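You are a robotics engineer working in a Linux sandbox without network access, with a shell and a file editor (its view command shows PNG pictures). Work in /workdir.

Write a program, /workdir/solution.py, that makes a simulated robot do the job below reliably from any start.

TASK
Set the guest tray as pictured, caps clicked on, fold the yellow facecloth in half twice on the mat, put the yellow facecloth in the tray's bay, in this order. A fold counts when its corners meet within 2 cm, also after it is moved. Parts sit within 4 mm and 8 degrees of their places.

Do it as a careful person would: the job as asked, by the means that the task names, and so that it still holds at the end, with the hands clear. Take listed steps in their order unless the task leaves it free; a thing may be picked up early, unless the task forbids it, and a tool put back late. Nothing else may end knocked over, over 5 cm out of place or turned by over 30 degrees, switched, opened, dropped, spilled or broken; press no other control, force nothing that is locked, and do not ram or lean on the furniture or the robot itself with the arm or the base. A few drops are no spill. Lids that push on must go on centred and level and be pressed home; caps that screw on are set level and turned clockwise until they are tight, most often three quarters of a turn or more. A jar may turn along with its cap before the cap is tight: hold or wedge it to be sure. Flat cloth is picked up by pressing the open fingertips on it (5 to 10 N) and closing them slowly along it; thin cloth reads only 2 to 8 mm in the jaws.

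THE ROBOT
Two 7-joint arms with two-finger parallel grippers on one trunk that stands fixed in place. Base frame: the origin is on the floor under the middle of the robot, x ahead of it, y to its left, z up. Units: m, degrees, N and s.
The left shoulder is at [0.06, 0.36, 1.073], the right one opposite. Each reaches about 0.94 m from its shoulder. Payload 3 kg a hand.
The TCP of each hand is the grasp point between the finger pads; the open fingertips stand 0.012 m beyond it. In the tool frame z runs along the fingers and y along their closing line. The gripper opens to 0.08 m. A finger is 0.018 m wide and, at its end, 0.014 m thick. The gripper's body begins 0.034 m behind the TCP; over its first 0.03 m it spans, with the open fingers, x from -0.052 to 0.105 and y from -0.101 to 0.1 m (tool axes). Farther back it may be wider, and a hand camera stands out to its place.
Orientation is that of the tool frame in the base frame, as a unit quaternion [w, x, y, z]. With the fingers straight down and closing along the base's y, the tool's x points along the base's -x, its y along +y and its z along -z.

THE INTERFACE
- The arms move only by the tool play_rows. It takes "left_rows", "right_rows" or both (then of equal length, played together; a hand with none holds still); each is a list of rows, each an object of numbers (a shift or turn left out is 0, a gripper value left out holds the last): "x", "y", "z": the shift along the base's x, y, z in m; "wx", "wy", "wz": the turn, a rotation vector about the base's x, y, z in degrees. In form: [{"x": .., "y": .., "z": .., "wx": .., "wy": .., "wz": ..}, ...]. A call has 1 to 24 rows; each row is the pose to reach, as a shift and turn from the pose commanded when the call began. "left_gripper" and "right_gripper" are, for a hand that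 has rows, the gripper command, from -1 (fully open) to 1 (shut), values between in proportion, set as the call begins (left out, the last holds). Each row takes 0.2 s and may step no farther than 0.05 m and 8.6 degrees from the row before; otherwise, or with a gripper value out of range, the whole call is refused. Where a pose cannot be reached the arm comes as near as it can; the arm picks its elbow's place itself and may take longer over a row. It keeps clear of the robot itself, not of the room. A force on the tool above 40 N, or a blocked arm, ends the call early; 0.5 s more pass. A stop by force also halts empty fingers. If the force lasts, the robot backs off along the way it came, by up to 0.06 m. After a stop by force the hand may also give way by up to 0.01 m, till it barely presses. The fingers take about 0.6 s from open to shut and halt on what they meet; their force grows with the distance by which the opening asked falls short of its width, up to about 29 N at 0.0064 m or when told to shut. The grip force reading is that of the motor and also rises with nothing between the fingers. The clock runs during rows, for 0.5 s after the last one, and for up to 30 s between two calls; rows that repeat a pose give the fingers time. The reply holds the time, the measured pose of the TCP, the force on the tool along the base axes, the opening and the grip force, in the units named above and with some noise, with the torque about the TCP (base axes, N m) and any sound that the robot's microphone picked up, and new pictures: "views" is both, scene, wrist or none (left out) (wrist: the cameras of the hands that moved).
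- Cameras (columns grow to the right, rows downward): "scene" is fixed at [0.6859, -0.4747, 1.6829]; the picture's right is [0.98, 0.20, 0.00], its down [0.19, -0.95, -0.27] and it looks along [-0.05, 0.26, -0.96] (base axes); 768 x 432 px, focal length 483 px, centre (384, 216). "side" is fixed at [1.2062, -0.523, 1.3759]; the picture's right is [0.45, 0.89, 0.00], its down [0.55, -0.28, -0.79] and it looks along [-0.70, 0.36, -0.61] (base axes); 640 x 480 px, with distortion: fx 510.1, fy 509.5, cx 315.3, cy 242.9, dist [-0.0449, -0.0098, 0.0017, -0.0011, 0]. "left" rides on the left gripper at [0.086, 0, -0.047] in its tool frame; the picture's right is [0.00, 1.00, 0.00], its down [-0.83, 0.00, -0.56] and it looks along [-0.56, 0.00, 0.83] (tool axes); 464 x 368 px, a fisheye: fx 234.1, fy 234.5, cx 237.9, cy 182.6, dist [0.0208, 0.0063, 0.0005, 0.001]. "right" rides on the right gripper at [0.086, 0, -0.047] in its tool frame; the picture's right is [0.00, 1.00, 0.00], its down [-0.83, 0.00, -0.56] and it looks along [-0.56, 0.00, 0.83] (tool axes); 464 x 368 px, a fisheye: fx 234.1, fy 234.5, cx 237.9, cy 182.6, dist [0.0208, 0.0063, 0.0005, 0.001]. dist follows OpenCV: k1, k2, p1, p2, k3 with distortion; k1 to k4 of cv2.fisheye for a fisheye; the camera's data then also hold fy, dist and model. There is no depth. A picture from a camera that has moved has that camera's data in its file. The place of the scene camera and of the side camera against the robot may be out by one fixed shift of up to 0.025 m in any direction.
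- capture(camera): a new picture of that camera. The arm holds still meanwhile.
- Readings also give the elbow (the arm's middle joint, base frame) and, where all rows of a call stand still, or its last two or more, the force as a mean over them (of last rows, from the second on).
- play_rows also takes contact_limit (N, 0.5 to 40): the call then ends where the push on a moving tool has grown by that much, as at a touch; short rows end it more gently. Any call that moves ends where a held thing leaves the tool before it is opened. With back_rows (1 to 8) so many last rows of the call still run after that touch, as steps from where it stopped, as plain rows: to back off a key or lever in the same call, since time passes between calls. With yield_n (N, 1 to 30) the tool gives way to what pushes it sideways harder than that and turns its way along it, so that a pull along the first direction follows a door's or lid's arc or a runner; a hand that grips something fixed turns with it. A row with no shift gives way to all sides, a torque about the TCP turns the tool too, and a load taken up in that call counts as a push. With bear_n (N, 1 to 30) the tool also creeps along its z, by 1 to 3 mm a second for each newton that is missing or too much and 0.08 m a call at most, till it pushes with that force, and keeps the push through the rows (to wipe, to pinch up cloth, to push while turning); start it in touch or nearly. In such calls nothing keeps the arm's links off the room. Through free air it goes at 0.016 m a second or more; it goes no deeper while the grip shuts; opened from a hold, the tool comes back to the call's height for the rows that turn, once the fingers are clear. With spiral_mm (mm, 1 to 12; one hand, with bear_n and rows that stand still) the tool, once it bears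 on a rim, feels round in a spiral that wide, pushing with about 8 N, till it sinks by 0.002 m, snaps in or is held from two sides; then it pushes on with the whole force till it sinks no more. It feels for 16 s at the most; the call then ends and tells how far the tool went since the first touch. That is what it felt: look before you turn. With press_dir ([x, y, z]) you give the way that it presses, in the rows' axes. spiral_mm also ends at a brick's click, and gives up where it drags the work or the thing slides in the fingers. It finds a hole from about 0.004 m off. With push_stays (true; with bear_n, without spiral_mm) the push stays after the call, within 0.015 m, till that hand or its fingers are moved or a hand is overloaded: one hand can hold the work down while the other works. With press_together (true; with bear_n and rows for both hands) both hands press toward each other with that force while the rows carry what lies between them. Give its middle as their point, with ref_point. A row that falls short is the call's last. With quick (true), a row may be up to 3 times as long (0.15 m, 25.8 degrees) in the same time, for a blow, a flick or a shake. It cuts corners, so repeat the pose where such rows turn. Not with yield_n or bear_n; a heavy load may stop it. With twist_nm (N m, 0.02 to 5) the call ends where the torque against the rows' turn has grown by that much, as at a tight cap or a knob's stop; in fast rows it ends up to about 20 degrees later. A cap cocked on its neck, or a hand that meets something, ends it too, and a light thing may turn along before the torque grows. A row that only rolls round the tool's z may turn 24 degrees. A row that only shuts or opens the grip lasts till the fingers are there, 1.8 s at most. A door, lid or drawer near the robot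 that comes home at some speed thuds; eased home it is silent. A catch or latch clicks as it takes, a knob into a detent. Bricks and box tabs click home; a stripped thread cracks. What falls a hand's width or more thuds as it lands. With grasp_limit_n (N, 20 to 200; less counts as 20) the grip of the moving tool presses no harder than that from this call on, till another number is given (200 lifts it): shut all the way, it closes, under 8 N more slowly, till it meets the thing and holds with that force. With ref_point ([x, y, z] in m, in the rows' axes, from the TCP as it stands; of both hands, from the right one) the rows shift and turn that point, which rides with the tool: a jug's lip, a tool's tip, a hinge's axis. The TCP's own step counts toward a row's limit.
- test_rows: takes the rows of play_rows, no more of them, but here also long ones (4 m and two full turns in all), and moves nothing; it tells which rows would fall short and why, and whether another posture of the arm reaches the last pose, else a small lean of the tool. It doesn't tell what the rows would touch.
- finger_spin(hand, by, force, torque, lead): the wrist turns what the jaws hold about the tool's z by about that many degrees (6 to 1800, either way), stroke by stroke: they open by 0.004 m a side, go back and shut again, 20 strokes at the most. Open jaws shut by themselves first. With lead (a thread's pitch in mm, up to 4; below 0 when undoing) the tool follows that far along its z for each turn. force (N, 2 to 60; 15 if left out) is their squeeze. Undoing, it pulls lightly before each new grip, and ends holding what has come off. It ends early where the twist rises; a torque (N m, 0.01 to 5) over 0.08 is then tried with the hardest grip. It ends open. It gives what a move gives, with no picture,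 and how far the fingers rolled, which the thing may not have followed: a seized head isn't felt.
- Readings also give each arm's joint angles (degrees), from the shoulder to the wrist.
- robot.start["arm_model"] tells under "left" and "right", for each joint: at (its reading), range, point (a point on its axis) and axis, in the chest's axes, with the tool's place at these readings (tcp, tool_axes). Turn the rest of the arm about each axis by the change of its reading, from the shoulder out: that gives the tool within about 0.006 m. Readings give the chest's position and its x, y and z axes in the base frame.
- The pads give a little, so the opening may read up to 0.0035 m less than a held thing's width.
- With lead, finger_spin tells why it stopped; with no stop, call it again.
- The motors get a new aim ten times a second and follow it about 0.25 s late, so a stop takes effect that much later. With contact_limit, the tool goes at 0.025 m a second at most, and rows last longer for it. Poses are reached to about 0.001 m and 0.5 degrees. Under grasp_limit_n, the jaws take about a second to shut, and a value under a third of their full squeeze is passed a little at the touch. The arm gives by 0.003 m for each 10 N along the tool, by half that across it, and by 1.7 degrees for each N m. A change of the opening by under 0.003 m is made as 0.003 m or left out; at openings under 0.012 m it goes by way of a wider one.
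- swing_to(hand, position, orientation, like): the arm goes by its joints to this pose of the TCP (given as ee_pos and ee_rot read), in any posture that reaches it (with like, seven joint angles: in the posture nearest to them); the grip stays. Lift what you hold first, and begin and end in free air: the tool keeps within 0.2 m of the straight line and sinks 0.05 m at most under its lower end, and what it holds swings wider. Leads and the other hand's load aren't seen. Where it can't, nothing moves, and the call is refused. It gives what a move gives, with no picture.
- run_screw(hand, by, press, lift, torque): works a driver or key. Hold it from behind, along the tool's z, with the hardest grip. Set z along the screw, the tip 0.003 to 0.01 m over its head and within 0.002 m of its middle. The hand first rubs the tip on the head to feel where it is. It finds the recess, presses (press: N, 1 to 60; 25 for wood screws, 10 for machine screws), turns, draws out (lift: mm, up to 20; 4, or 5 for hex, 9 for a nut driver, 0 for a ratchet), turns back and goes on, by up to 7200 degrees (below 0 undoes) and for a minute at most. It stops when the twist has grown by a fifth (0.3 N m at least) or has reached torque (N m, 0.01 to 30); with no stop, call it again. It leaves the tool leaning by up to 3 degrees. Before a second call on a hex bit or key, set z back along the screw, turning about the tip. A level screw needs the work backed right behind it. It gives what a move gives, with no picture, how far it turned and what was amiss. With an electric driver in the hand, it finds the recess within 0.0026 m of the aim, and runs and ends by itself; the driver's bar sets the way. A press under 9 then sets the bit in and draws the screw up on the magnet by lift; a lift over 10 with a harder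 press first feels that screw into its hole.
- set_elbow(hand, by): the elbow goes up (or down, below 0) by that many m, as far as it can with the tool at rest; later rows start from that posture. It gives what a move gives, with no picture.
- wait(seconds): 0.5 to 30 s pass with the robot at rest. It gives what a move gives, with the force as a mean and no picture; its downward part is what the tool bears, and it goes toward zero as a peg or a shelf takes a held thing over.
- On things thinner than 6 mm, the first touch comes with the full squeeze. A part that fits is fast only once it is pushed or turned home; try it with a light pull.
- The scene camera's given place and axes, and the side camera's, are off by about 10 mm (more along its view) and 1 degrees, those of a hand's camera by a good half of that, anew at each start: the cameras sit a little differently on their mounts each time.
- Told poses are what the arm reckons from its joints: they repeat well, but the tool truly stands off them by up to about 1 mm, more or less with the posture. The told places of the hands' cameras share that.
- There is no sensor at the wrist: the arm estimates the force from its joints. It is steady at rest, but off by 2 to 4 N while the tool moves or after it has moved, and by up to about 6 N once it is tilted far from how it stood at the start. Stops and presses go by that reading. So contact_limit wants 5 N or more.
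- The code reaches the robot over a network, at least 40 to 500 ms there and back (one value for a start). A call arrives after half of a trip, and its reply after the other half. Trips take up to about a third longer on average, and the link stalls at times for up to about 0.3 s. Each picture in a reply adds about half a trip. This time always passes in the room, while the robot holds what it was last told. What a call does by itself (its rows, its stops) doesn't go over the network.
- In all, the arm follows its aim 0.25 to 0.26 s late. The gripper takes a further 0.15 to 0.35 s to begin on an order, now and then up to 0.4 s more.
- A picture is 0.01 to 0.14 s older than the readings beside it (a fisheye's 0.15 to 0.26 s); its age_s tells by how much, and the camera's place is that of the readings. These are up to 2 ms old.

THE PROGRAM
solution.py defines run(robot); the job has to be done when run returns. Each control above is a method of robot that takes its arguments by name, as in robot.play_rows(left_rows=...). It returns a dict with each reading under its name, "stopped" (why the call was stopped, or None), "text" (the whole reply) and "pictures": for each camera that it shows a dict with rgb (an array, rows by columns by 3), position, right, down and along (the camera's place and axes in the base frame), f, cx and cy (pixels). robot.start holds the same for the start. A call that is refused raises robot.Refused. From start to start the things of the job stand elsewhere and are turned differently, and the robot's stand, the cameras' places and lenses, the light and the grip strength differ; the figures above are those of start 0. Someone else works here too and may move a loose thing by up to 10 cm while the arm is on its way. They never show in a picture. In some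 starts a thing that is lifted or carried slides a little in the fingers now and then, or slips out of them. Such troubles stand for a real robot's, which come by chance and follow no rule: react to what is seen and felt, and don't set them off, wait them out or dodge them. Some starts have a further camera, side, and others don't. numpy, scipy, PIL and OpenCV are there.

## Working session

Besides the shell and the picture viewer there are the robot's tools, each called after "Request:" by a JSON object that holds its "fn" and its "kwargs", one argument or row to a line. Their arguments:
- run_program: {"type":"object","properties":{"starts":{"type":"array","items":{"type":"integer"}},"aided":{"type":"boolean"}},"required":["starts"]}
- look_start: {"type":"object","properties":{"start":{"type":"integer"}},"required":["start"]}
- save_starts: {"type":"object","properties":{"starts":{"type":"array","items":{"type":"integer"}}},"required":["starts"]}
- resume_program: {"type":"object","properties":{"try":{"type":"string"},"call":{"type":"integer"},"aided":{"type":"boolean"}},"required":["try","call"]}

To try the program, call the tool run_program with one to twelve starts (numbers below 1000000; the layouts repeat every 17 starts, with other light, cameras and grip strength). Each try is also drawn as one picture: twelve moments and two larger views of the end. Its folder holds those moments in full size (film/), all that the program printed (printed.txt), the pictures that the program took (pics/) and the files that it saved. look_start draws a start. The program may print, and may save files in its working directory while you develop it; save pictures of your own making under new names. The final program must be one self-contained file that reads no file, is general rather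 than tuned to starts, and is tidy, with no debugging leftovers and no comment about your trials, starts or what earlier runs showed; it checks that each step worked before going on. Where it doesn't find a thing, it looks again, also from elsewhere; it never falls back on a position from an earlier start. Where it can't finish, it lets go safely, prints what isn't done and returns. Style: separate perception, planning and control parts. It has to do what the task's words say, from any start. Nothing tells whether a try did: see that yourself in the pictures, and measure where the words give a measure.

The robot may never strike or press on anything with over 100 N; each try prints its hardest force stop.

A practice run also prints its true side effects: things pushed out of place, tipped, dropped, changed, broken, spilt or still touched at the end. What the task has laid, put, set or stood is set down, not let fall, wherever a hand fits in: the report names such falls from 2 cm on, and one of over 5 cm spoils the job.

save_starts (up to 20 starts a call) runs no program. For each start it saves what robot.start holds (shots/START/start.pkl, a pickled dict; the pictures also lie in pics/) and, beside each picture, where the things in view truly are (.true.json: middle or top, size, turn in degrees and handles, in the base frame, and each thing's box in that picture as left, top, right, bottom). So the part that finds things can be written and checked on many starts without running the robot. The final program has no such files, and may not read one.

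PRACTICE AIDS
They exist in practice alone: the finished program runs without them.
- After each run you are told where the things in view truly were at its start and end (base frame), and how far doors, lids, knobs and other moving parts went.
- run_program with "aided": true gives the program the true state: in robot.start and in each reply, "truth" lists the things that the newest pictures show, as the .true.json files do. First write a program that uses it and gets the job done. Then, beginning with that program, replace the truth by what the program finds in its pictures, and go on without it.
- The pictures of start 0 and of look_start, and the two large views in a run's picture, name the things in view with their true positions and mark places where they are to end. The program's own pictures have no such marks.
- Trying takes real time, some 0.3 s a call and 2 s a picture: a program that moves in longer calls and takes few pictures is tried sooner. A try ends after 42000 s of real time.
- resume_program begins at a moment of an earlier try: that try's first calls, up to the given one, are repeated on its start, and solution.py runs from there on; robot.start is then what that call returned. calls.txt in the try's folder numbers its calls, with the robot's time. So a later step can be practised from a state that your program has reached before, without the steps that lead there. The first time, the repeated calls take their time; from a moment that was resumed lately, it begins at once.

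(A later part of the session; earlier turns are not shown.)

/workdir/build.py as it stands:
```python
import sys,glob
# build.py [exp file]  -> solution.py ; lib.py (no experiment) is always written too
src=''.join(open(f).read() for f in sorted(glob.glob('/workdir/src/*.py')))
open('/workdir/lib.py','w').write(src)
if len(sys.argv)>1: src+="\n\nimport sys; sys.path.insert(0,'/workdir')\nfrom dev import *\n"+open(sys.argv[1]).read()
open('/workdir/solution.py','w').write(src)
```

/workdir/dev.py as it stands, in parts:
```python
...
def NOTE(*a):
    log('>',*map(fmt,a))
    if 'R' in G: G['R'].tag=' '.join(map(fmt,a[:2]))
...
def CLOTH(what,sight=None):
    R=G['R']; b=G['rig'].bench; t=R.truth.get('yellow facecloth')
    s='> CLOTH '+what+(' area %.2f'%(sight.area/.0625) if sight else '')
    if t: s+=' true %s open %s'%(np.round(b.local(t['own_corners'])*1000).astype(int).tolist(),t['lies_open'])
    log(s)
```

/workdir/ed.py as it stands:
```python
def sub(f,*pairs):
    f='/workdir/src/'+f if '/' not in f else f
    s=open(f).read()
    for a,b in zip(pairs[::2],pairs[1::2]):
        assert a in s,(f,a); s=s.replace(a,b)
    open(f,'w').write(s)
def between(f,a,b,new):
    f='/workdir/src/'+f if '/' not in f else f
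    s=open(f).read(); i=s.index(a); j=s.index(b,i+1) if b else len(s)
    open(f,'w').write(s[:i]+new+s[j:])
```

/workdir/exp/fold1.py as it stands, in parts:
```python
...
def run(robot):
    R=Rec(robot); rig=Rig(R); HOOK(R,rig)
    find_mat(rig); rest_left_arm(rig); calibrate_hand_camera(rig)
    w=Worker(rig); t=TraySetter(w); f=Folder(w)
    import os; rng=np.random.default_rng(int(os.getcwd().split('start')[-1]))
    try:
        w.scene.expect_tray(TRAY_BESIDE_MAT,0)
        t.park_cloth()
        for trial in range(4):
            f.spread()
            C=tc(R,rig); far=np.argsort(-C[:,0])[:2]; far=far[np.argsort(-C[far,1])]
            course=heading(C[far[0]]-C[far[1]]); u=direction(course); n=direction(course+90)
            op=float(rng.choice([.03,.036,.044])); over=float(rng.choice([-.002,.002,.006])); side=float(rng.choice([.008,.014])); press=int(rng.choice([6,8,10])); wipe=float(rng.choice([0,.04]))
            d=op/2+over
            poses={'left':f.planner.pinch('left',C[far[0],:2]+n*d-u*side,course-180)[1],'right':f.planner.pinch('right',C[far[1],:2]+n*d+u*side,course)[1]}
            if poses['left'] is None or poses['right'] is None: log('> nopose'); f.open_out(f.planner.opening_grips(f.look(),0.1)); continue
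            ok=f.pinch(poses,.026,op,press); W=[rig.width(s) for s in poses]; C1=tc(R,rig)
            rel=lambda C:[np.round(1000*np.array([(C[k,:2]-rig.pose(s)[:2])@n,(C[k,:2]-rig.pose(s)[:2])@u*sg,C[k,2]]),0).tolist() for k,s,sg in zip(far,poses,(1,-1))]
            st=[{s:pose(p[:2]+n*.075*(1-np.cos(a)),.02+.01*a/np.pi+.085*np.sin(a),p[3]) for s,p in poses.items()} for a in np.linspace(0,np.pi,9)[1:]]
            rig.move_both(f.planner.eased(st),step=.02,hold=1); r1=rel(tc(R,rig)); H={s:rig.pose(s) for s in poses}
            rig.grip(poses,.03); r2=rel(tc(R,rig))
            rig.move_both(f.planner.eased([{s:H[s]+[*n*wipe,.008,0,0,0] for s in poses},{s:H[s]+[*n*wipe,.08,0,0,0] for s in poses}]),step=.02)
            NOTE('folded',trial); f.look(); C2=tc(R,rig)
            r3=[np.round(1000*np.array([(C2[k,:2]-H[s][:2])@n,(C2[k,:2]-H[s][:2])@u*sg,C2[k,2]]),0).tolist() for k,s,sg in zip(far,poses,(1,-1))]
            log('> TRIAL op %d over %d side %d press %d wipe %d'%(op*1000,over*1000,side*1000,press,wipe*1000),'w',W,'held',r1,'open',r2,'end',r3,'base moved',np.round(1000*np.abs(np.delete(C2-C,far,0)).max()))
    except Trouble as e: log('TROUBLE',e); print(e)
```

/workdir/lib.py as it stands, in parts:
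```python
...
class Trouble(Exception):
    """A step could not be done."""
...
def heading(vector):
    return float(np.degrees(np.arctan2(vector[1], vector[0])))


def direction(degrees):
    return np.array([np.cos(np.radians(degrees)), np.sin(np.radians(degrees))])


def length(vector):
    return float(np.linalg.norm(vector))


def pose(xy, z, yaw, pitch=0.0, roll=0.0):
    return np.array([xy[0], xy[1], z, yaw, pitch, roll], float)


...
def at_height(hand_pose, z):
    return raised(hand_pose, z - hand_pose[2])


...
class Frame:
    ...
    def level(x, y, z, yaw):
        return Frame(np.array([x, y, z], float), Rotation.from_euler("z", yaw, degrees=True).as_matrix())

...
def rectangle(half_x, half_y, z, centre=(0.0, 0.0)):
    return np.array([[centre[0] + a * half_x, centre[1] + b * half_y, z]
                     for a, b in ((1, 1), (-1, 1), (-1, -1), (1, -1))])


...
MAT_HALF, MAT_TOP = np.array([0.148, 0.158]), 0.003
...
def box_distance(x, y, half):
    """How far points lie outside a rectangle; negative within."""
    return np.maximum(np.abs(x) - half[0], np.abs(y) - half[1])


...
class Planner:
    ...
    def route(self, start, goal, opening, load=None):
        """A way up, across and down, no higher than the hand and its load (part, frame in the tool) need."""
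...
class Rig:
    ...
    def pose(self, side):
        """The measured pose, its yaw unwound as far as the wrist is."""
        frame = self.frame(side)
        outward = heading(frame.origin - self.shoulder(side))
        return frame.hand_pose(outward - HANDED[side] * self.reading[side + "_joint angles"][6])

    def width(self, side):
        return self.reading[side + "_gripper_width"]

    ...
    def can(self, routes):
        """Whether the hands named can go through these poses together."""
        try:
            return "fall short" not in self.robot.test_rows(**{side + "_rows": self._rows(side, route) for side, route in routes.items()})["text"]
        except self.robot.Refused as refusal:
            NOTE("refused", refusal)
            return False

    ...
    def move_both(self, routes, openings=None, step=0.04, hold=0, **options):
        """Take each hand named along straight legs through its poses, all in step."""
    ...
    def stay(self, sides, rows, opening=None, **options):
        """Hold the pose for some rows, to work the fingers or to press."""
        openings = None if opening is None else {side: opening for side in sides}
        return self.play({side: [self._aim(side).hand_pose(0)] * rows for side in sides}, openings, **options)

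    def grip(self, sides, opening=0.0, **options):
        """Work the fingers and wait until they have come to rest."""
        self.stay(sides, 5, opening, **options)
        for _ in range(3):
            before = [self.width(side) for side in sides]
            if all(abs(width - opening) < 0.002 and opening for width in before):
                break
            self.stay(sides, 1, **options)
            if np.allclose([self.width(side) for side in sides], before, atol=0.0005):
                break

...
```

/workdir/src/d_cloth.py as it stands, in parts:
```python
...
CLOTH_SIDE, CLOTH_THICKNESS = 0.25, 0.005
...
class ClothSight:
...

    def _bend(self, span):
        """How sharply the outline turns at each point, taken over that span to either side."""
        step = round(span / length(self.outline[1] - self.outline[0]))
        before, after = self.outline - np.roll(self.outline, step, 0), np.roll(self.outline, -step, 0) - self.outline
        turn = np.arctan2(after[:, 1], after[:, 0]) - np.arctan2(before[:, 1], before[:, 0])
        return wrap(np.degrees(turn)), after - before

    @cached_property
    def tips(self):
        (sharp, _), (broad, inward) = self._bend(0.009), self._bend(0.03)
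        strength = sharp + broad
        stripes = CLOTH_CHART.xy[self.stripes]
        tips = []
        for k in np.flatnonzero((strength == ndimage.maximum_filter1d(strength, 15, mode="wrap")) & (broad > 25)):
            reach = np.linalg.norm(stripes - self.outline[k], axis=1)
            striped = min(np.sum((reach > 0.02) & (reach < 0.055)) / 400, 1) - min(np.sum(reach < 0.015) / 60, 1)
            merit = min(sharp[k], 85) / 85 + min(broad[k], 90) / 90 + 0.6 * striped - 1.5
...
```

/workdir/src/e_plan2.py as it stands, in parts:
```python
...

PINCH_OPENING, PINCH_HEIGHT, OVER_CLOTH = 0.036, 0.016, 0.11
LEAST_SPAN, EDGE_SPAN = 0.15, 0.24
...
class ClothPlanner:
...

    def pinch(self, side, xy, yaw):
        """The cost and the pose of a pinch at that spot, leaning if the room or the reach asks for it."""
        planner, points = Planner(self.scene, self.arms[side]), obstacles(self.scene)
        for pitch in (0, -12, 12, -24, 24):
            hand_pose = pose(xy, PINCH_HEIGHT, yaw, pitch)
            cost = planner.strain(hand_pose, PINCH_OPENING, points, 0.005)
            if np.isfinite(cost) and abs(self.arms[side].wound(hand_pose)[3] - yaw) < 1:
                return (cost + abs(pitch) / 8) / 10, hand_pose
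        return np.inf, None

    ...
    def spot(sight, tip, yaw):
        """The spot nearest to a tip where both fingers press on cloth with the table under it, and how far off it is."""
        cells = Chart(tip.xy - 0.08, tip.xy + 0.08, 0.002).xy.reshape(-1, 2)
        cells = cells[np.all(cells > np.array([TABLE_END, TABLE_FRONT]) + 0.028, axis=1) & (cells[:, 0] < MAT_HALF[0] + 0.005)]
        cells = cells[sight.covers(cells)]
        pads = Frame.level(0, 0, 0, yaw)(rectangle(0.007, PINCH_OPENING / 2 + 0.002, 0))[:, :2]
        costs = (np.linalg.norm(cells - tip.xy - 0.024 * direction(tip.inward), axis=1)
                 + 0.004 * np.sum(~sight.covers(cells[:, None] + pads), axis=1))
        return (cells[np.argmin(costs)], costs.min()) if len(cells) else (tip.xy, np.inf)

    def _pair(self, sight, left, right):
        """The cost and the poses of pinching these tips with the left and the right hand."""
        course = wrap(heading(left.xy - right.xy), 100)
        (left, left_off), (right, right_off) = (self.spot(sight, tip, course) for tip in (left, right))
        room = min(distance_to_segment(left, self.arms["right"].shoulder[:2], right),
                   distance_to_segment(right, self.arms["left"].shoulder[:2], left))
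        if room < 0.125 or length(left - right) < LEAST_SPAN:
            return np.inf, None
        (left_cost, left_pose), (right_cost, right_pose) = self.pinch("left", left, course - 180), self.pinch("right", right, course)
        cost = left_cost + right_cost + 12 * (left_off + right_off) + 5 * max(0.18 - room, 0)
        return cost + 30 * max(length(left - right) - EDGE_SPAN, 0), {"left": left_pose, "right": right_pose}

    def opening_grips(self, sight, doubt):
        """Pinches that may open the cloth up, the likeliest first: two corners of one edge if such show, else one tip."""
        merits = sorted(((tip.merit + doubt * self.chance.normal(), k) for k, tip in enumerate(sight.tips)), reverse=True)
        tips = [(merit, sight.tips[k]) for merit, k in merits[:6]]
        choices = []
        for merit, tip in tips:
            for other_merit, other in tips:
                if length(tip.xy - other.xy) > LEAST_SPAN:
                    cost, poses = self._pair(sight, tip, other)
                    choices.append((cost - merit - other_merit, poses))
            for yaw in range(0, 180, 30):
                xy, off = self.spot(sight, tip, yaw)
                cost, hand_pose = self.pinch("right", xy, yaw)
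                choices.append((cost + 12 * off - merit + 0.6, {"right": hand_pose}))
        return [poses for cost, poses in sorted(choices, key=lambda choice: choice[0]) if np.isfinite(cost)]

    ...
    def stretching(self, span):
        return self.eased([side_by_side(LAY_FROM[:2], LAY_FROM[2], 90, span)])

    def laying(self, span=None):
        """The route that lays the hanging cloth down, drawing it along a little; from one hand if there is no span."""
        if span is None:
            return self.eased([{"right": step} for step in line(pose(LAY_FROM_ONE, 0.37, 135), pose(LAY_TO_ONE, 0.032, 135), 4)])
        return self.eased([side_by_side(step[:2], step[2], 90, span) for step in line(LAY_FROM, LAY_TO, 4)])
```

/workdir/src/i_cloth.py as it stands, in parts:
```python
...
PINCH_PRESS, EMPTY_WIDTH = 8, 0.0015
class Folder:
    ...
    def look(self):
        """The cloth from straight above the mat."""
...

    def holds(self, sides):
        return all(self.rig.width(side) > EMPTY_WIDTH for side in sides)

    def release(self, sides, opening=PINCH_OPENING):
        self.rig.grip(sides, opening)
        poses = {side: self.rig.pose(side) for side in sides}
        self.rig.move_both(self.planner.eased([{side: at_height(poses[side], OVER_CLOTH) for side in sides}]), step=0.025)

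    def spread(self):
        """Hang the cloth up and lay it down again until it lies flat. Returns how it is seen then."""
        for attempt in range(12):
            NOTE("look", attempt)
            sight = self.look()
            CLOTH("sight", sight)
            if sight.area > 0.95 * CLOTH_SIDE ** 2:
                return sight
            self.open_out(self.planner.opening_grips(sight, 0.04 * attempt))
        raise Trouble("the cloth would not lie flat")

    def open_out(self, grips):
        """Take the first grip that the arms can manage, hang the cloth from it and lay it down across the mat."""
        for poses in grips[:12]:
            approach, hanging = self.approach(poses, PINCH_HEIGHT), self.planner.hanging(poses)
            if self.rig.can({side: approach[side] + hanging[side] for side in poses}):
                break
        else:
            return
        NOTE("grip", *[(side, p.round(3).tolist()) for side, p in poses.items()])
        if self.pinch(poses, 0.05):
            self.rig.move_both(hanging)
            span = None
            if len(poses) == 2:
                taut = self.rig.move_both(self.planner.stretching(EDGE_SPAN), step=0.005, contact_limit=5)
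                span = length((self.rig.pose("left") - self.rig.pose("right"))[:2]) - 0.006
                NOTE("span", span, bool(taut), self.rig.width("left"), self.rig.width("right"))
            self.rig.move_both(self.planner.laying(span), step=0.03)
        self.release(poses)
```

View /workdir/v/a.png

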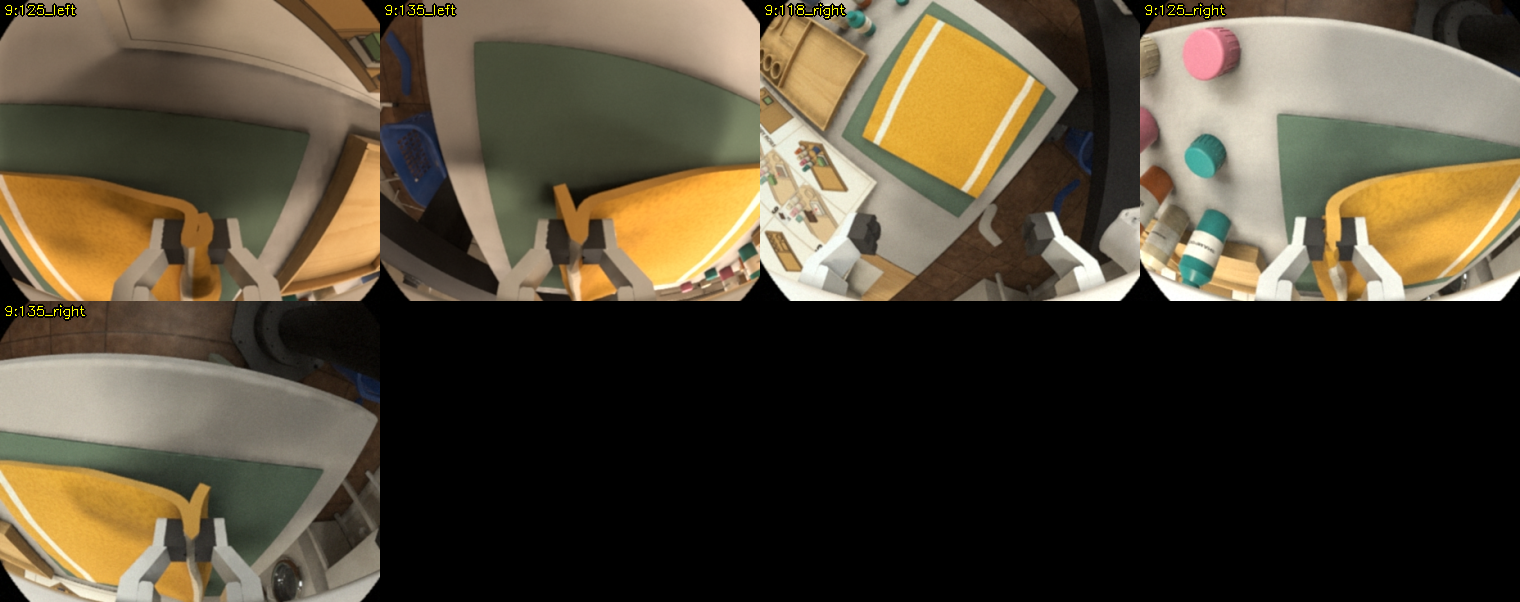

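```bash
cd /workdir
python - <<'E'
from ed import *
sub('e_plan2.py','PINCH_OPENING, PINCH_HEIGHT, OVER_CLOTH = 0.036,','PINCH_OPENING, PINCH_HEIGHT, OVER_CLOTH = 0.05,',
'rectangle(0.007, PINCH_OPENING / 2 + 0.002, 0)','rectangle(0.007, PINCH_OPENING / 2 - 0.004, 0)',
'''    def _pair(self, sight, left, right):''','''    def _pair(self, sight, left, right, released):''',
'''        return cost + 30 * max(''','''        if released and max(length(left - released["left"]), length(right - released["right"])) < 0.06:
            cost += 1.0
        return cost + 30 * max(''',
'def opening_grips(self, sight, doubt):','def opening_grips(self, sight, doubt, released):',
'''else one tip."""''','''else one tip.

        The two spots that the hands have just released would only give the same heap again.
        """''',
'self._pair(sight, tip, other)','self._pair(sight, tip, other, released)')
sub('d_cloth.py','''    @cached_property
    def corners(self):''','''    def is_flat(self):
        corners = self.corners
        sides, diagonals = (np.linalg.norm(corners - np.roll(corners, k, 0), axis=1) for k in (1, 2))
        return (self.area > 0.93 * CLOTH_SIDE ** 2 and np.abs(sides - CLOTH_SIDE).max() < 0.013
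                and diagonals.min() > np.sqrt(2) * CLOTH_SIDE - 0.02)

    @cached_property
    def corners(self):''')
between('i_cloth.py','    def pinch(self','    def holds','''    def pinch(self, poses, height, opening=PINCH_OPENING):
        """Come down to that height, press the open fingertips on the cloth and shut them. Tells whether all hands hold it."""
        routes = self.approach(poses, height)
        self.rig.move_both({side: route[:1] for side, route in routes.items()}, {side: opening for side in poses})
        if self.rig.move_both({side: route[1:] for side, route in routes.items()}, step=0.025):
            return False
        self.press_and_shut(poses, height)
        return self.holds(poses)

    def press_and_shut(self, sides, height):
        self.rig.stay(sides, 6 + int((height - 0.02) / 0.005), bear_n=PINCH_PRESS)
        self.rig.stay(sides, 7, 0.0, bear_n=PINCH_PRESS)
        self.rig.stay(sides, 1)
        NOTE("pinched", *[(side, self.rig.width(side), round(float(self.rig.pose(side)[2]), 4)) for side in sides])

    def pinch_again(self, poses, toward):
        """Let the hands that caught nothing pinch once more, wider and a little nearer to a spot."""
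        empty = [side for side in poses if not self.holds([side])]
        inward = {side: poses[side] + pose(0.008 * direction(heading(toward - poses[side][:2])), 0, 0) for side in empty}
        if self.rig.move_both({side: [at_height(poses[side], 0.04), at_height(inward[side], 0.036)] for side in empty},
                              {side: 0.066 for side in empty}, hold=2):
            return False
        self.press_and_shut(empty, 0.036)
        return self.holds(poses)

''')
between('i_cloth.py','    def spread(self',None,'''    def spread(self):
        """Hang the cloth up and lay it down again until it lies flat. Returns how it is seen then."""
        released = None
        for attempt in range(10):
            NOTE("look", attempt)
            sight = self.look()
            CLOTH("sight", sight)
            if sight.is_flat() and box_distance(*sight.corners.T, MAT_HALF).max() < 0.012:
                return sight
            released = self.open_out(sight, self.planner.opening_grips(sight, min(0.03 * attempt, 0.25), released))
        raise Trouble("the cloth would not lie flat")

    def open_out(self, sight, grips):
        """Take the first grip that the arms can manage, hang the cloth from it and lay it down across the mat.

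        Returns the spots where two hands let go of it, or None.
        """
        for poses in grips[:12]:
            approach, hanging = self.approach(poses, PINCH_HEIGHT), self.planner.hanging(poses)
            if self.rig.can({side: approach[side] + hanging[side] for side in poses}):
                break
        else:
            return None
        NOTE("grip", *[(side, p.round(3).tolist()) for side, p in poses.items()])
        if self.pinch(poses, 0.05) or (not self.holds(poses) and self.pinch_again(poses, sight.outline.mean(0))):
            self.rig.move_both(hanging)
            span = None
            if len(poses) == 2:
                taut = self.rig.move_both(self.planner.stretching(EDGE_SPAN), step=0.005, contact_limit=5)
                span = length((self.rig.pose("left") - self.rig.pose("right"))[:2]) - 0.006
                NOTE("span", span, bool(taut), self.rig.width("left"), self.rig.width("right"))
            CLOTH("hang")
            self.rig.move_both(self.planner.laying(span), step=0.03)
        released = {side: self.rig.pose(side)[:2] for side in poses}
        self.release(poses)
        return released if len(poses) == 2 else None
''')
s=open('exp/fold1.py').read()
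s=s.replace("range(4)","range(3)").replace("rng.choice([.03,.036,.044])","rng.choice([.044,.052])").replace("rng.choice([-.002,.002,.006])","rng.choice([-.007,-.004,-.001])").replace("; press=int(rng.choice([6,8,10]))","; press=8").replace("f.pinch(poses,.026,op,press)","f.pinch(poses,.026,op)")
s=s.replace("f.open_out(f.planner.opening_grips(f.look(),0.1)); continue","break").replace("            f.spread()\n","            if R.last['clock']>360: break\n            f.spread()\n")
open('exp/fold1.py','w').write(s)
E
python build.py exp/fold1.py
```

```text
(no output)
```

Request:
{"fn": "run_program", "kwargs": {
  "starts": [11,12,6,2,1,4,5,8,10,13],
  "aided": true
}}

```text
start 11: the program ran to its end; ended at 620 s after 278 calls; force stops 0; side effects: none; picture: runs/017_start11/film.png
truly, at the start (base frame, m): soap dish middle [0.851, -0.455, 0.749], turned -37.0 degrees; soap rest middle [0.797, -0.507, 0.746], turned -47.0 degrees; guest soap middle [0.683, -0.457, 0.749], turned 61.0 degrees; cotton pot middle [0.756, -0.42, 0.763], turned -57.0 degrees; pot lid middle [0.637, -0.379, 0.749], turned -46.0 degrees; shampoo bottle middle [0.665, -0.256, 0.78], turned -45.0 degrees; lotion bottle middle [0.798, -0.611, 0.78], turned 15.0 degrees; shower gel bottle middle [0.569, -0.34, 0.78], turned -176.0 degrees; bath oil bottle middle [0.629, -0.209, 0.78], turned -49.0 degrees; bottle cap middle [0.716, -0.359, 0.748], turned -64.0 degrees; bottle cap middle [0.603, -0.293, 0.748], turned -65.0 degrees; bottle cap middle [0.513, -0.286, 0.748], turned 51.0 degrees; bottle cap middle [0.7, -0.286, 0.748], turned 129.0 degrees; yellow facecloth middle [0.555, -0.036, 0.767], its own corners [[0.457, -0.011, 0.753], [0.535,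 -0.047, 0.746], [0.598, -0.161, 0.779], [0.483, 0.016, 0.757]], 27% lying open; mat top [0.531, -0.056, 0.743], turned -45.0 degrees; tray's bay top [0.778, -0.19, 0.748], turned -45.0 degrees
truly, at the end (base frame, m): soap dish middle [0.851, -0.455, 0.749], turned -37.0 degrees; soap rest middle [0.797, -0.507, 0.746], turned -47.0 degrees; guest soap middle [0.683, -0.457, 0.749], turned 61.0 degrees; cotton pot middle [0.756, -0.42, 0.763], turned -57.0 degrees; pot lid middle [0.637, -0.379, 0.749], turned -46.0 degrees; shampoo bottle middle [0.665, -0.256, 0.78], turned -45.0 degrees; lotion bottle middle [0.798, -0.611, 0.78], turned 15.0 degrees; shower gel bottle middle [0.569, -0.34, 0.78], turned -176.0 degrees; bath oil bottle middle [0.601, -0.171, 0.758], turned 36.0 degrees; bottle cap middle [0.716, -0.359, 0.748], turned -64.0 degrees; bottle cap middle [0.603, -0.293, 0.748], turned -65.0 degrees; bottle cap middle [0.513, -0.286, 0.748], turned 51.0 degrees; bottle cap middle [0.7, -0.286, 0.748], turned 129.0 degrees; yellow facecloth middle [0.51, -0.067, 0.751], its own corners [[0.348, -0.039, 0.751], [0.494, 0.085, 0.746], [0.565, -0.144, 0.746], [0.52, -0.231, 0.75]], 71% lying open; mat top [0.531, -0.056, 0.743], turned -45.0 degrees; tray's bay top [0.778, -0.19, 0.748], turned -45.0 degrees
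the cloth would not lie flat

start 12: the program ran to its end; ended at 430 s after 191 calls; force stops 0; side effects: none; picture: runs/017_start12/film.png
truly, at the start (base frame, m): soap dish middle [0.848, -0.473, 0.749], turned -42.0 degrees; soap rest middle [0.792, -0.531, 0.746], turned 59.0 degrees; guest soap middle [0.708, -0.455, 0.749], turned 44.0 degrees; cotton pot middle [0.795, -0.394, 0.763], turned -36.0 degrees; pot lid middle [0.654, -0.411, 0.749], turned -40.0 degrees; shampoo bottle middle [0.679, -0.277, 0.78], turned -71.0 degrees; lotion bottle middle [0.605, -0.356, 0.78], turned -52.0 degrees; shower gel bottle middle [0.738, -0.36, 0.78], turned -112.0 degrees; bath oil bottle middle [0.643, -0.227, 0.78], turned -51.0 degrees; bottle cap middle [0.73, -0.502, 0.748], turned 173.0 degrees; bottle cap middle [0.508, -0.288, 0.748], turned -154.0 degrees; bottle cap middle [0.604, -0.283, 0.748], turned -38.0 degrees; bottle cap middle [0.542, -0.322, 0.748], turned 73.0 degrees; yellow facecloth middle [0.553, -0.014, 0.765], its own corners [[0.454, -0.014, 0.753], [0.535, -0.028, 0.746], [0.646, -0.125, 0.749], [0.464, 0.011, 0.766]], 31% lying open; mat top [0.531, -0.056, 0.743], turned -45.0 degrees; tray's bay top [0.778, -0.19, 0.748], turned -45.0 degrees
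truly, at the end (base frame, m): soap dish middle [0.848, -0.473, 0.749], turned -42.0 degrees; soap rest middle [0.792, -0.531, 0.746], turned 59.0 degrees; guest soap middle [0.708, -0.455, 0.749], turned 44.0 degrees; cotton pot middle [0.795, -0.394, 0.763], turned -36.0 degrees; pot lid middle [0.654, -0.411, 0.749], turned -40.0 degrees; shampoo bottle middle [0.679, -0.277, 0.78], turned -71.0 degrees; lotion bottle middle [0.605, -0.356, 0.78], turned -52.0 degrees; shower gel bottle middle [0.738, -0.36, 0.78], turned -112.0 degrees; bath oil bottle middle [0.643, -0.227, 0.78], turned -51.0 degrees; bottle cap middle [0.73, -0.502, 0.748], turned 173.0 degrees; bottle cap middle [0.508, -0.288, 0.748], turned -154.0 degrees; bottle cap middle [0.604, -0.283, 0.748], turned -38.0 degrees; bottle cap middle [0.542, -0.322, 0.748], turned 73.0 degrees; yellow facecloth middle [0.514, -0.064, 0.746], its own corners [[0.693, -0.061, 0.746], [0.513, 0.115, 0.755], [0.333, -0.063, 0.753], [0.513, -0.244, 0.751]], 100% lying open; mat top [0.531, -0.056, 0.743], turned -45.0 degrees; tray's bay top [0.778, -0.19, 0.748], turned -45.0 degrees

start 6: the program ran to its end; ended at 684 s after 315 calls; force stops 0; side effects: none; picture: runs/017_start6/film.png
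truly, at the start (base frame, m): soap dish middle [0.778, -0.537, 0.749], turned -50.0 degrees; soap rest middle [0.718, -0.573, 0.746], turned -50.0 degrees; guest soap middle [0.639, -0.544, 0.749], turned -153.0 degrees; cotton pot middle [0.639, -0.454, 0.763], turned -47.0 degrees; pot lid middle [0.578, -0.481, 0.749], turned -44.0 degrees; shampoo bottle middle [0.569, -0.298, 0.78], turned -43.0 degrees; lotion bottle middle [0.495, -0.389, 0.78], turned 110.0 degrees; shower gel bottle middle [0.717, -0.461, 0.78], turned 113.0 degrees; bath oil bottle middle [0.611, -0.343, 0.78], turned -127.0 degrees; bottle cap middle [0.412, -0.349, 0.748], turned -36.0 degrees; bottle cap middle [0.555, -0.433, 0.748], turned 37.0 degrees; bottle cap middle [0.544, -0.349, 0.748], turned -26.0 degrees; bottle cap middle [0.673, -0.413, 0.748], turned 31.0 degrees; yellow facecloth middle [0.51, -0.127, 0.768], its own corners [[0.41, -0.138, 0.753], [0.494, -0.141, 0.746], [0.622, -0.227, 0.767], [0.418, -0.107, 0.77]], 30% lying open; mat top [0.46, -0.126, 0.743], turned -45.0 degrees; tray's bay top [0.708, -0.26, 0.748], turned -45.0 degrees
truly, at the end (base frame, m): soap dish middle [0.778, -0.537, 0.749], turned -50.0 degrees; soap rest middle [0.718, -0.573, 0.746], turned -50.0 degrees; guest soap middle [0.639, -0.544, 0.749], turned -153.0 degrees; cotton pot middle [0.639, -0.454, 0.763], turned -47.0 degrees; pot lid middle [0.578, -0.481, 0.749], turned -44.0 degrees; shampoo bottle middle [0.569, -0.298, 0.78], turned -43.0 degrees; lotion bottle middle [0.495, -0.389, 0.78], turned 110.0 degrees; shower gel bottle middle [0.717, -0.461, 0.78], turned 113.0 degrees; bath oil bottle middle [0.611, -0.343, 0.78], turned -127.0 degrees; bottle cap middle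 [0.412, -0.349, 0.748], turned -36.0 degrees; bottle cap middle [0.555, -0.433, 0.748], turned 37.0 degrees; bottle cap middle [0.544, -0.349, 0.748], turned -26.0 degrees; bottle cap middle [0.673, -0.413, 0.748], turned 31.0 degrees; yellow facecloth middle [0.412, -0.075, 0.758], its own corners [[0.457, 0.017, 0.746], [0.288, -0.155, 0.752], [0.49, -0.171, 0.747], [0.392, -0.124, 0.762]], 34% lying open; mat top [0.46, -0.126, 0.743], turned -45.0 degrees; tray's bay top [0.708, -0.26, 0.748], turned -45.0 degrees
the cloth would not lie flat

start 2: the program ran to its end; ended at 405 s after 185 calls; force stops 0; side effects: none; picture: runs/017_start2/film.png
truly, at the start (base frame, m): soap dish middle [0.933, -0.212, 0.749], turned 1.0 degrees; soap rest middle [0.923, -0.331, 0.746], turned 133.0 degrees; guest soap middle [0.846, -0.291, 0.749], turned 87.0 degrees; cotton pot middle [0.83, -0.217, 0.763], turned -48.0 degrees; pot lid middle [0.756, -0.333, 0.749], turned 65.0 degrees; shampoo bottle middle [0.698, -0.212, 0.78], turned -1.0 degrees; lotion bottle middle [0.731, -0.265, 0.78], turned 115.0 degrees; shower gel bottle middle [0.746, -0.214, 0.78], turned -3.0 degrees; bath oil bottle middle [0.61, -0.211, 0.78], turned 8.0 degrees; bottle cap middle [0.602, -0.348, 0.748], turned 26.0 degrees; bottle cap middle [0.696, -0.342, 0.748], turned -13.0 degrees; bottle cap middle [0.63, -0.276, 0.748], turned 36.0 degrees; bottle cap middle [0.682, -0.286, 0.748], turned 125.0 degrees; yellow facecloth middle [0.457, -0.126, 0.766], its own corners [[0.394, -0.201, 0.753], [0.457, -0.144, 0.746], [0.599, -0.134, 0.766], [0.376, -0.173, 0.761]], 31% lying open; mat top [0.415, -0.164, 0.743], turned 0.0 degrees; tray's bay top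 [0.685, -0.084, 0.748], turned 0.0 degrees
truly, at the end (base frame, m): soap dish middle [0.933, -0.212, 0.749], turned 1.0 degrees; soap rest middle [0.923, -0.331, 0.746], turned 133.0 degrees; guest soap middle [0.846, -0.291, 0.749], turned 87.0 degrees; cotton pot middle [0.83, -0.217, 0.763], turned -48.0 degrees; pot lid middle [0.756, -0.333, 0.749], turned 65.0 degrees; shampoo bottle middle [0.698, -0.212, 0.78], turned -1.0 degrees; lotion bottle middle [0.731, -0.265, 0.78], turned 115.0 degrees; shower gel bottle middle [0.746, -0.214, 0.78], turned -3.0 degrees; bath oil bottle middle [0.61, -0.211, 0.78], turned 8.0 degrees; bottle cap middle [0.603, -0.348, 0.748], turned 26.0 degrees; bottle cap middle [0.696, -0.342, 0.748], turned -13.0 degrees; bottle cap middle [0.604, -0.256, 0.748], turned 17.0 degrees; bottle cap middle [0.679, -0.283, 0.748], turned 129.0 degrees; yellow facecloth middle [0.417, -0.155, 0.754], its own corners [[0.439, -0.163, 0.751], [0.261, -0.066, 0.745], [0.453, -0.159, 0.751], [0.545, -0.271, 0.747]], 51% lying open; mat top [0.415, -0.164, 0.743], turned 0.0 degrees; tray's bay top [0.685, -0.084, 0.748], turned 0.0 degrees
the cloth would not lie flat

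start 1: the program ran to its end; ended at 406 s after 164 calls; force stops 1, the hardest at 57 N; side effects: none; picture: runs/017_start1/film.png
truly, at the start (base frame, m): soap dish middle [0.916, -0.172, 0.749], turned -9.0 degrees; soap rest middle [0.934, -0.256, 0.746], turned -64.0 degrees; guest soap middle [0.855, -0.261, 0.749], turned 109.0 degrees; cotton pot middle [0.837, -0.192, 0.763], turned 2.0 degrees; pot lid middle [0.76, -0.238, 0.749], turned 2.0 degrees; shampoo bottle middle [0.662, -0.165, 0.78], turned 179.0 degrees; lotion bottle middle [0.717, -0.167, 0.78], turned 4.0 degrees; shower gel bottle middle [0.766, -0.16, 0.78], turned -1.0 degrees; bath oil bottle middle [0.61, -0.183, 0.78], turned -10.0 degrees; bottle cap middle [0.611, -0.236, 0.748], turned -6.0 degrees; bottle cap middle [0.612, -0.289, 0.748], turned 44.0 degrees; bottle cap middle [0.661, -0.263, 0.748], turned 104.0 degrees; bottle cap middle [0.676, -0.216, 0.748], turned -1.0 degrees; yellow facecloth middle [0.384, -0.094, 0.77], its own corners [[0.31, -0.173, 0.752], [0.38, -0.127, 0.746], [0.474, -0.008, 0.764], [0.31, -0.131, 0.767]], 23% lying open; mat top [0.415, -0.114, 0.743], turned 0.0 degrees; tray's bay top [0.685, -0.034, 0.748], turned 0.0 degrees
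truly, at the end (base frame, m): soap dish middle [0.916, -0.172, 0.749], turned -9.0 degrees; soap rest middle [0.934, -0.256, 0.746], turned -64.0 degrees; guest soap middle [0.855, -0.261, 0.749], turned 109.0 degrees; cotton pot middle [0.837, -0.192, 0.763], turned 2.0 degrees; pot lid middle [0.76, -0.238, 0.749], turned 2.0 degrees; shampoo bottle middle [0.662, -0.165, 0.78], turned 179.0 degrees; lotion bottle middle [0.717, -0.167, 0.78], turned 4.0 degrees; shower gel bottle middle [0.766, -0.16, 0.78], turned -1.0 degrees; bath oil bottle middle [0.61, -0.183, 0.78], turned -10.0 degrees; bottle cap middle [0.578, -0.195, 0.748], turned 124.0 degrees; bottle cap middle [0.619, -0.287, 0.748], turned 28.0 degrees; bottle cap middle [0.661, -0.263, 0.748], turned 104.0 degrees; bottle cap middle [0.676, -0.216, 0.748], turned -1.0 degrees; yellow facecloth middle [0.355, -0.144, 0.749], its own corners [[0.297, -0.266, 0.759], [0.326, -0.016, 0.752], [0.29, -0.009, 0.751], [0.28, -0.267, 0.755]], 56% lying open; mat top [0.415, -0.114, 0.743], turned 0.0 degrees; tray's bay top [0.685, -0.034, 0.748], turned 0.0 degrees

start 4: the program ran to its end; ended at 567 s after 298 calls; force stops 6, the hardest at 58 N; side effects: none; picture: runs/017_start4/film.png
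truly, at the start (base frame, m): soap dish middle [0.915, -0.174, 0.749], turned 0.0 degrees; soap rest middle [0.908, -0.259, 0.746], turned 119.0 degrees; guest soap middle [0.837, -0.248, 0.749], turned 80.0 degrees; cotton pot middle [0.768, -0.168, 0.763], turned 1.0 degrees; pot lid middle [0.737, -0.237, 0.749], turned 9.0 degrees; shampoo bottle middle [0.645, -0.156, 0.78], turned 2.0 degrees; lotion bottle middle [0.572, -0.298, 0.78], turned 113.0 degrees; shower gel bottle middle [0.604, -0.216, 0.78], turned -120.0 degrees; bath oil bottle middle [0.582, -0.156, 0.78], turned -2.0 degrees; bottle cap middle [0.698, -0.166, 0.748], turned 46.0 degrees; bottle cap middle [0.668, -0.249, 0.748], turned -61.0 degrees; bottle cap middle [0.757, -0.306, 0.748], turned 89.0 degrees; bottle cap middle [0.713, -0.296, 0.748], turned 23.0 degrees; yellow facecloth middle [0.404, -0.079, 0.766], its own corners [[0.369, -0.172, 0.752], [0.412, -0.103, 0.746], [0.541, -0.04, 0.76], [0.342, -0.142, 0.765]], 29% lying open; mat top [0.415, -0.114, 0.743], turned 0.0 degrees; tray's bay top [0.685, -0.034, 0.748], turned 0.0 degrees
truly, at the end (base frame, m): soap dish middle [0.915, -0.174, 0.749], turned 0.0 degrees; soap rest middle [0.908, -0.259, 0.746], turned 119.0 degrees; guest soap middle [0.837, -0.248, 0.749], turned 80.0 degrees; cotton pot middle [0.768, -0.168, 0.763], turned 1.0 degrees; pot lid middle [0.737, -0.237, 0.749], turned 9.0 degrees; shampoo bottle middle [0.645, -0.156, 0.78], turned 2.0 degrees; lotion bottle middle [0.572, -0.298, 0.78], turned 113.0 degrees; shower gel bottle middle [0.558, -0.198, 0.758], turned -115.0 degrees; bath oil bottle middle [0.54, -0.097, 0.758], turned -94.0 degrees; bottle cap middle [0.698, -0.166,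 0.748], turned 46.0 degrees; bottle cap middle [0.668, -0.248, 0.748], turned -61.0 degrees; bottle cap middle [0.757, -0.306, 0.748], turned 89.0 degrees; bottle cap middle [0.713, -0.296, 0.748], turned 23.0 degrees; yellow facecloth middle [0.399, -0.072, 0.758], its own corners [[0.497, -0.116, 0.762], [0.477, -0.179, 0.746], [0.386, -0.055, 0.761], [0.319, -0.086, 0.753]], 38% lying open; mat top [0.415, -0.114, 0.743], turned 0.0 degrees; tray's bay top [0.685, -0.034, 0.748], turned 0.0 degrees
the cloth would not lie flat

start 5: the program ran to its end; ended at 469 s after 194 calls; force stops 3, the hardest at 92 N; side effects: none; picture: runs/017_start5/film.png
truly, at the start (base frame, m): soap dish middle [0.928, -0.237, 0.749], turned -3.0 degrees; soap rest middle [0.92, -0.325, 0.746], turned 112.0 degrees; guest soap middle [0.816, -0.331, 0.749], turned -179.0 degrees; cotton pot middle [0.828, -0.22, 0.763], turned 13.0 degrees; pot lid middle [0.749, -0.285, 0.749], turned -1.0 degrees; shampoo bottle middle [0.607, -0.262, 0.78], turned 10.0 degrees; lotion bottle middle [0.689, -0.276, 0.78], turned -13.0 degrees; shower gel bottle middle [0.701, -0.213, 0.78], turned -26.0 degrees; bath oil bottle middle [0.61, -0.33, 0.78], turned -73.0 degrees; bottle cap middle [0.736, -0.353, 0.748], turned -131.0 degrees; bottle cap middle [0.667, -0.353, 0.748], turned 30.0 degrees; bottle cap middle [0.626, -0.204, 0.748], turned 24.0 degrees; bottle cap middle [0.816, -0.281, 0.748], turned -102.0 degrees; yellow facecloth middle [0.401, -0.178, 0.767], its own corners [[0.374, -0.273, 0.752], [0.408, -0.199, 0.746], [0.527, -0.147, 0.783], [0.346, -0.246, 0.758]], 28% lying open; mat top [0.415, -0.164, 0.743], turned 0.0 degrees; tray's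 bay top [0.685, -0.084, 0.748], turned 0.0 degrees
truly, at the end (base frame, m): soap dish middle [0.928, -0.237, 0.749], turned -3.0 degrees; soap rest middle [0.92, -0.325, 0.746], turned 112.0 degrees; guest soap middle [0.816, -0.331, 0.749], turned -179.0 degrees; cotton pot middle [0.828, -0.22, 0.763], turned 13.0 degrees; pot lid middle [0.749, -0.285, 0.749], turned -1.0 degrees; shampoo bottle middle [0.579, -0.216, 0.757], turned 79.0 degrees; lotion bottle middle [0.689, -0.276, 0.78], turned -13.0 degrees; shower gel bottle middle [0.701, -0.213, 0.78], turned -26.0 degrees; bath oil bottle middle [0.61, -0.33, 0.78], turned -73.0 degrees; bottle cap middle [0.736, -0.353, 0.748], turned -131.0 degrees; bottle cap middle [0.667, -0.353, 0.748], turned 30.0 degrees; bottle cap middle [0.628, -0.201, 0.748], turned 22.0 degrees; bottle cap middle [0.816, -0.281, 0.748], turned -102.0 degrees; yellow facecloth middle [0.345, -0.184, 0.749], its own corners [[0.301, -0.309, 0.758], [0.26, -0.306, 0.754], [0.286, -0.049, 0.752], [0.319, -0.054, 0.766]], 58% lying open; mat top [0.415, -0.164, 0.743], turned 0.0 degrees; tray's bay top [0.686, -0.09, 0.748], turned 1.0 degrees

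start 8: the program ran to its end; ended at 616 s after 279 calls; force stops 0; side effects: none; picture: runs/017_start8/film.png
truly, at the start (base frame, m): soap dish middle [0.907, -0.134, 0.749], turned -1.0 degrees; soap rest middle [0.908, -0.224, 0.746], turned -84.0 degrees; guest soap middle [0.831, -0.225, 0.749], turned 119.0 degrees; cotton pot middle [0.804, -0.12, 0.763], turned 24.0 degrees; pot lid middle [0.732, -0.173, 0.749], turned 171.0 degrees; shampoo bottle middle [0.645, -0.113, 0.78], turned 8.0 degrees; lotion bottle middle [0.742, -0.108, 0.78], turned 13.0 degrees; shower gel bottle middle [0.741, -0.242, 0.78], turned -7.0 degrees; bath oil bottle middle [0.595, -0.103, 0.78], turned 1.0 degrees; bottle cap middle [0.583, -0.243, 0.748], turned 132.0 degrees; bottle cap middle [0.668, -0.178, 0.748], turned -15.0 degrees; bottle cap middle [0.584, -0.17, 0.748], turned 151.0 degrees; bottle cap middle [0.67, -0.232, 0.748], turned -81.0 degrees; yellow facecloth middle [0.386, -0.041, 0.765], its own corners [[0.3, -0.092, 0.752], [0.378, -0.061, 0.746], [0.521, -0.095, 0.764], [0.295, -0.06, 0.759]], 31% lying open; mat top [0.415, -0.064, 0.743], turned 0.0 degrees; tray's bay top [0.685, 0.016, 0.748], turned 0.0 degrees
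truly, at the end (base frame, m): soap dish middle [0.907, -0.134, 0.749], turned -1.0 degrees; soap rest middle [0.908, -0.224, 0.746], turned -84.0 degrees; guest soap middle [0.831, -0.225, 0.749], turned 119.0 degrees; cotton pot middle [0.804, -0.12, 0.763], turned 24.0 degrees; pot lid middle [0.732, -0.173, 0.749], turned 171.0 degrees; shampoo bottle middle [0.645, -0.113, 0.78], turned 8.0 degrees; lotion bottle middle [0.742, -0.108, 0.78], turned 13.0 degrees; shower gel bottle middle [0.741, -0.242, 0.78], turned -7.0 degrees; bath oil bottle middle [0.595, -0.103, 0.78], turned 1.0 degrees; bottle cap middle [0.583, -0.243, 0.748], turned 132.0 degrees; bottle cap middle [0.668, -0.178, 0.748], turned -15.0 degrees; bottle cap middle [0.631, -0.19, 0.748], turned 150.0 degrees; bottle cap middle [0.67, -0.232, 0.748], turned -81.0 degrees; yellow facecloth middle [0.352, -0.087, 0.752], its own corners [[0.361, 0.045, 0.758], [0.3, 0.045, 0.755], [0.276, -0.212, 0.75], [0.362, -0.211, 0.761]], 51% lying open; mat top [0.415, -0.064, 0.743], turned 0.0 degrees; tray's bay top [0.685, 0.016, 0.748], turned 0.0 degrees

start 10: the program ran to its end; ended at 637 s after 276 calls; force stops 0; side effects: none; picture: runs/017_start10/film.png
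truly, at the start (base frame, m): soap dish middle [0.785, -0.54, 0.749], turned -28.0 degrees; soap rest middle [0.709, -0.569, 0.746], turned -51.0 degrees; guest soap middle [0.65, -0.53, 0.749], turned 49.0 degrees; cotton pot middle [0.708, -0.468, 0.763], turned -50.0 degrees; pot lid middle [0.607, -0.436, 0.749], turned -140.0 degrees; shampoo bottle middle [0.671, -0.412, 0.78], turned -172.0 degrees; lotion bottle middle [0.589, -0.36, 0.78], turned 161.0 degrees; shower gel bottle middle [0.526, -0.41, 0.78], turned 56.0 degrees; bath oil bottle middle [0.522, -0.312, 0.78], turned -43.0 degrees; bottle cap middle [0.497, -0.358, 0.748], turned -68.0 degrees; bottle cap middle [0.464, -0.403, 0.748], turned -127.0 degrees; bottle cap middle [0.583, -0.492, 0.748], turned -13.0 degrees; bottle cap middle [0.433, -0.373, 0.748], turned 131.0 degrees; yellow facecloth middle [0.483, -0.068, 0.77], its own corners [[0.386, -0.066, 0.753], [0.464, -0.079, 0.746], [0.552, -0.185, 0.766], [0.406, -0.038, 0.755]], 27% lying open; mat top [0.46, -0.126, 0.743], turned -45.0 degrees; tray's bay top [0.708, -0.26, 0.748], turned -45.0 degrees
truly, at the end (base frame, m): soap dish middle [0.785, -0.54, 0.749], turned -28.0 degrees; soap rest middle [0.709, -0.569, 0.746], turned -51.0 degrees; guest soap middle [0.65, -0.53, 0.749], turned 49.0 degrees; cotton pot middle [0.708, -0.468, 0.763], turned -50.0 degrees; pot lid middle [0.607, -0.436, 0.749], turned -140.0 degrees; shampoo bottle middle [0.671, -0.412, 0.78], turned -172.0 degrees; lotion bottle middle [0.589, -0.36, 0.78], turned 161.0 degrees; shower gel bottle middle [0.526, -0.41, 0.78], turned 56.0 degrees; bath oil bottle middle [0.527, -0.301, 0.78], turned -46.0 degrees; bottle cap middle [0.497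, -0.358, 0.748], turned -67.0 degrees; bottle cap middle [0.464, -0.403, 0.748], turned -127.0 degrees; bottle cap middle [0.583, -0.492, 0.748], turned -13.0 degrees; bottle cap middle [0.433, -0.373, 0.748], turned 131.0 degrees; yellow facecloth middle [0.408, -0.096, 0.752], its own corners [[0.326, -0.19, 0.76], [0.498, -0.013, 0.759], [0.453, 0.041, 0.746], [0.271, -0.141, 0.746]], 51% lying open; mat top [0.46, -0.126, 0.743], turned -45.0 degrees; tray's bay top [0.708, -0.26, 0.748], turned -45.0 degrees

start 13: the program ran to its end; ended at 634 s after 283 calls; force stops 0; side effects: none; picture: runs/017_start13/film.png
truly, at the start (base frame, m): soap dish middle [0.866, -0.468, 0.749], turned -54.0 degrees; soap rest middle [0.823, -0.522, 0.746], turned -49.0 degrees; guest soap middle [0.726, -0.448, 0.749], turned 145.0 degrees; cotton pot middle [0.792, -0.395, 0.763], turned -139.0 degrees; pot lid middle [0.701, -0.333, 0.749], turned 101.0 degrees; shampoo bottle middle [0.646, -0.25, 0.78], turned -51.0 degrees; lotion bottle middle [0.798, -0.616, 0.78], turned 112.0 degrees; shower gel bottle middle [0.571, -0.292, 0.78], turned -10.0 degrees; bath oil bottle middle [0.496, -0.298, 0.78], turned -167.0 degrees; bottle cap middle [0.563, -0.361, 0.748], turned 44.0 degrees; bottle cap middle [0.611, -0.336, 0.748], turned 144.0 degrees; bottle cap middle [0.65, -0.446, 0.748], turned -52.0 degrees; bottle cap middle [0.63, -0.386, 0.748], turned -73.0 degrees; yellow facecloth middle [0.51, -0.086, 0.766], its own corners [[0.41, -0.091, 0.757], [0.492, -0.101, 0.746], [0.613, -0.194, 0.757], [0.423, -0.063, 0.765]], 30% lying open; mat top [0.531, -0.056, 0.743], turned -45.0 degrees; tray's bay top [0.778, -0.19, 0.748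], turned -45.0 degrees
truly, at the end (base frame, m): soap dish middle [0.866, -0.468, 0.749], turned -54.0 degrees; soap rest middle [0.823, -0.522, 0.746], turned -49.0 degrees; guest soap middle [0.726, -0.448, 0.749], turned 145.0 degrees; cotton pot middle [0.792, -0.395, 0.763], turned -139.0 degrees; pot lid middle [0.701, -0.333, 0.749], turned 101.0 degrees; shampoo bottle middle [0.646, -0.25, 0.78], turned -51.0 degrees; lotion bottle middle [0.798, -0.616, 0.78], turned 112.0 degrees; shower gel bottle middle [0.578, -0.298, 0.78], turned -11.0 degrees; bath oil bottle middle [0.496, -0.298, 0.78], turned -167.0 degrees; bottle cap middle [0.563, -0.361, 0.748], turned 44.0 degrees; bottle cap middle [0.611, -0.336, 0.748], turned 144.0 degrees; bottle cap middle [0.65, -0.446, 0.748], turned -52.0 degrees; bottle cap middle [0.63, -0.386, 0.748], turned -73.0 degrees; yellow facecloth middle [0.493, -0.05, 0.746], its own corners [[0.493, -0.231, 0.746], [0.317, -0.05, 0.751], [0.482, 0.128, 0.745], [0.671, -0.043, 0.746]], 98% lying open; mat top [0.531, -0.056, 0.743], turned -45.0 degrees; tray's bay top [0.778, -0.19, 0.748], turned -45.0 degrees
the cloth would not lie flat
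```

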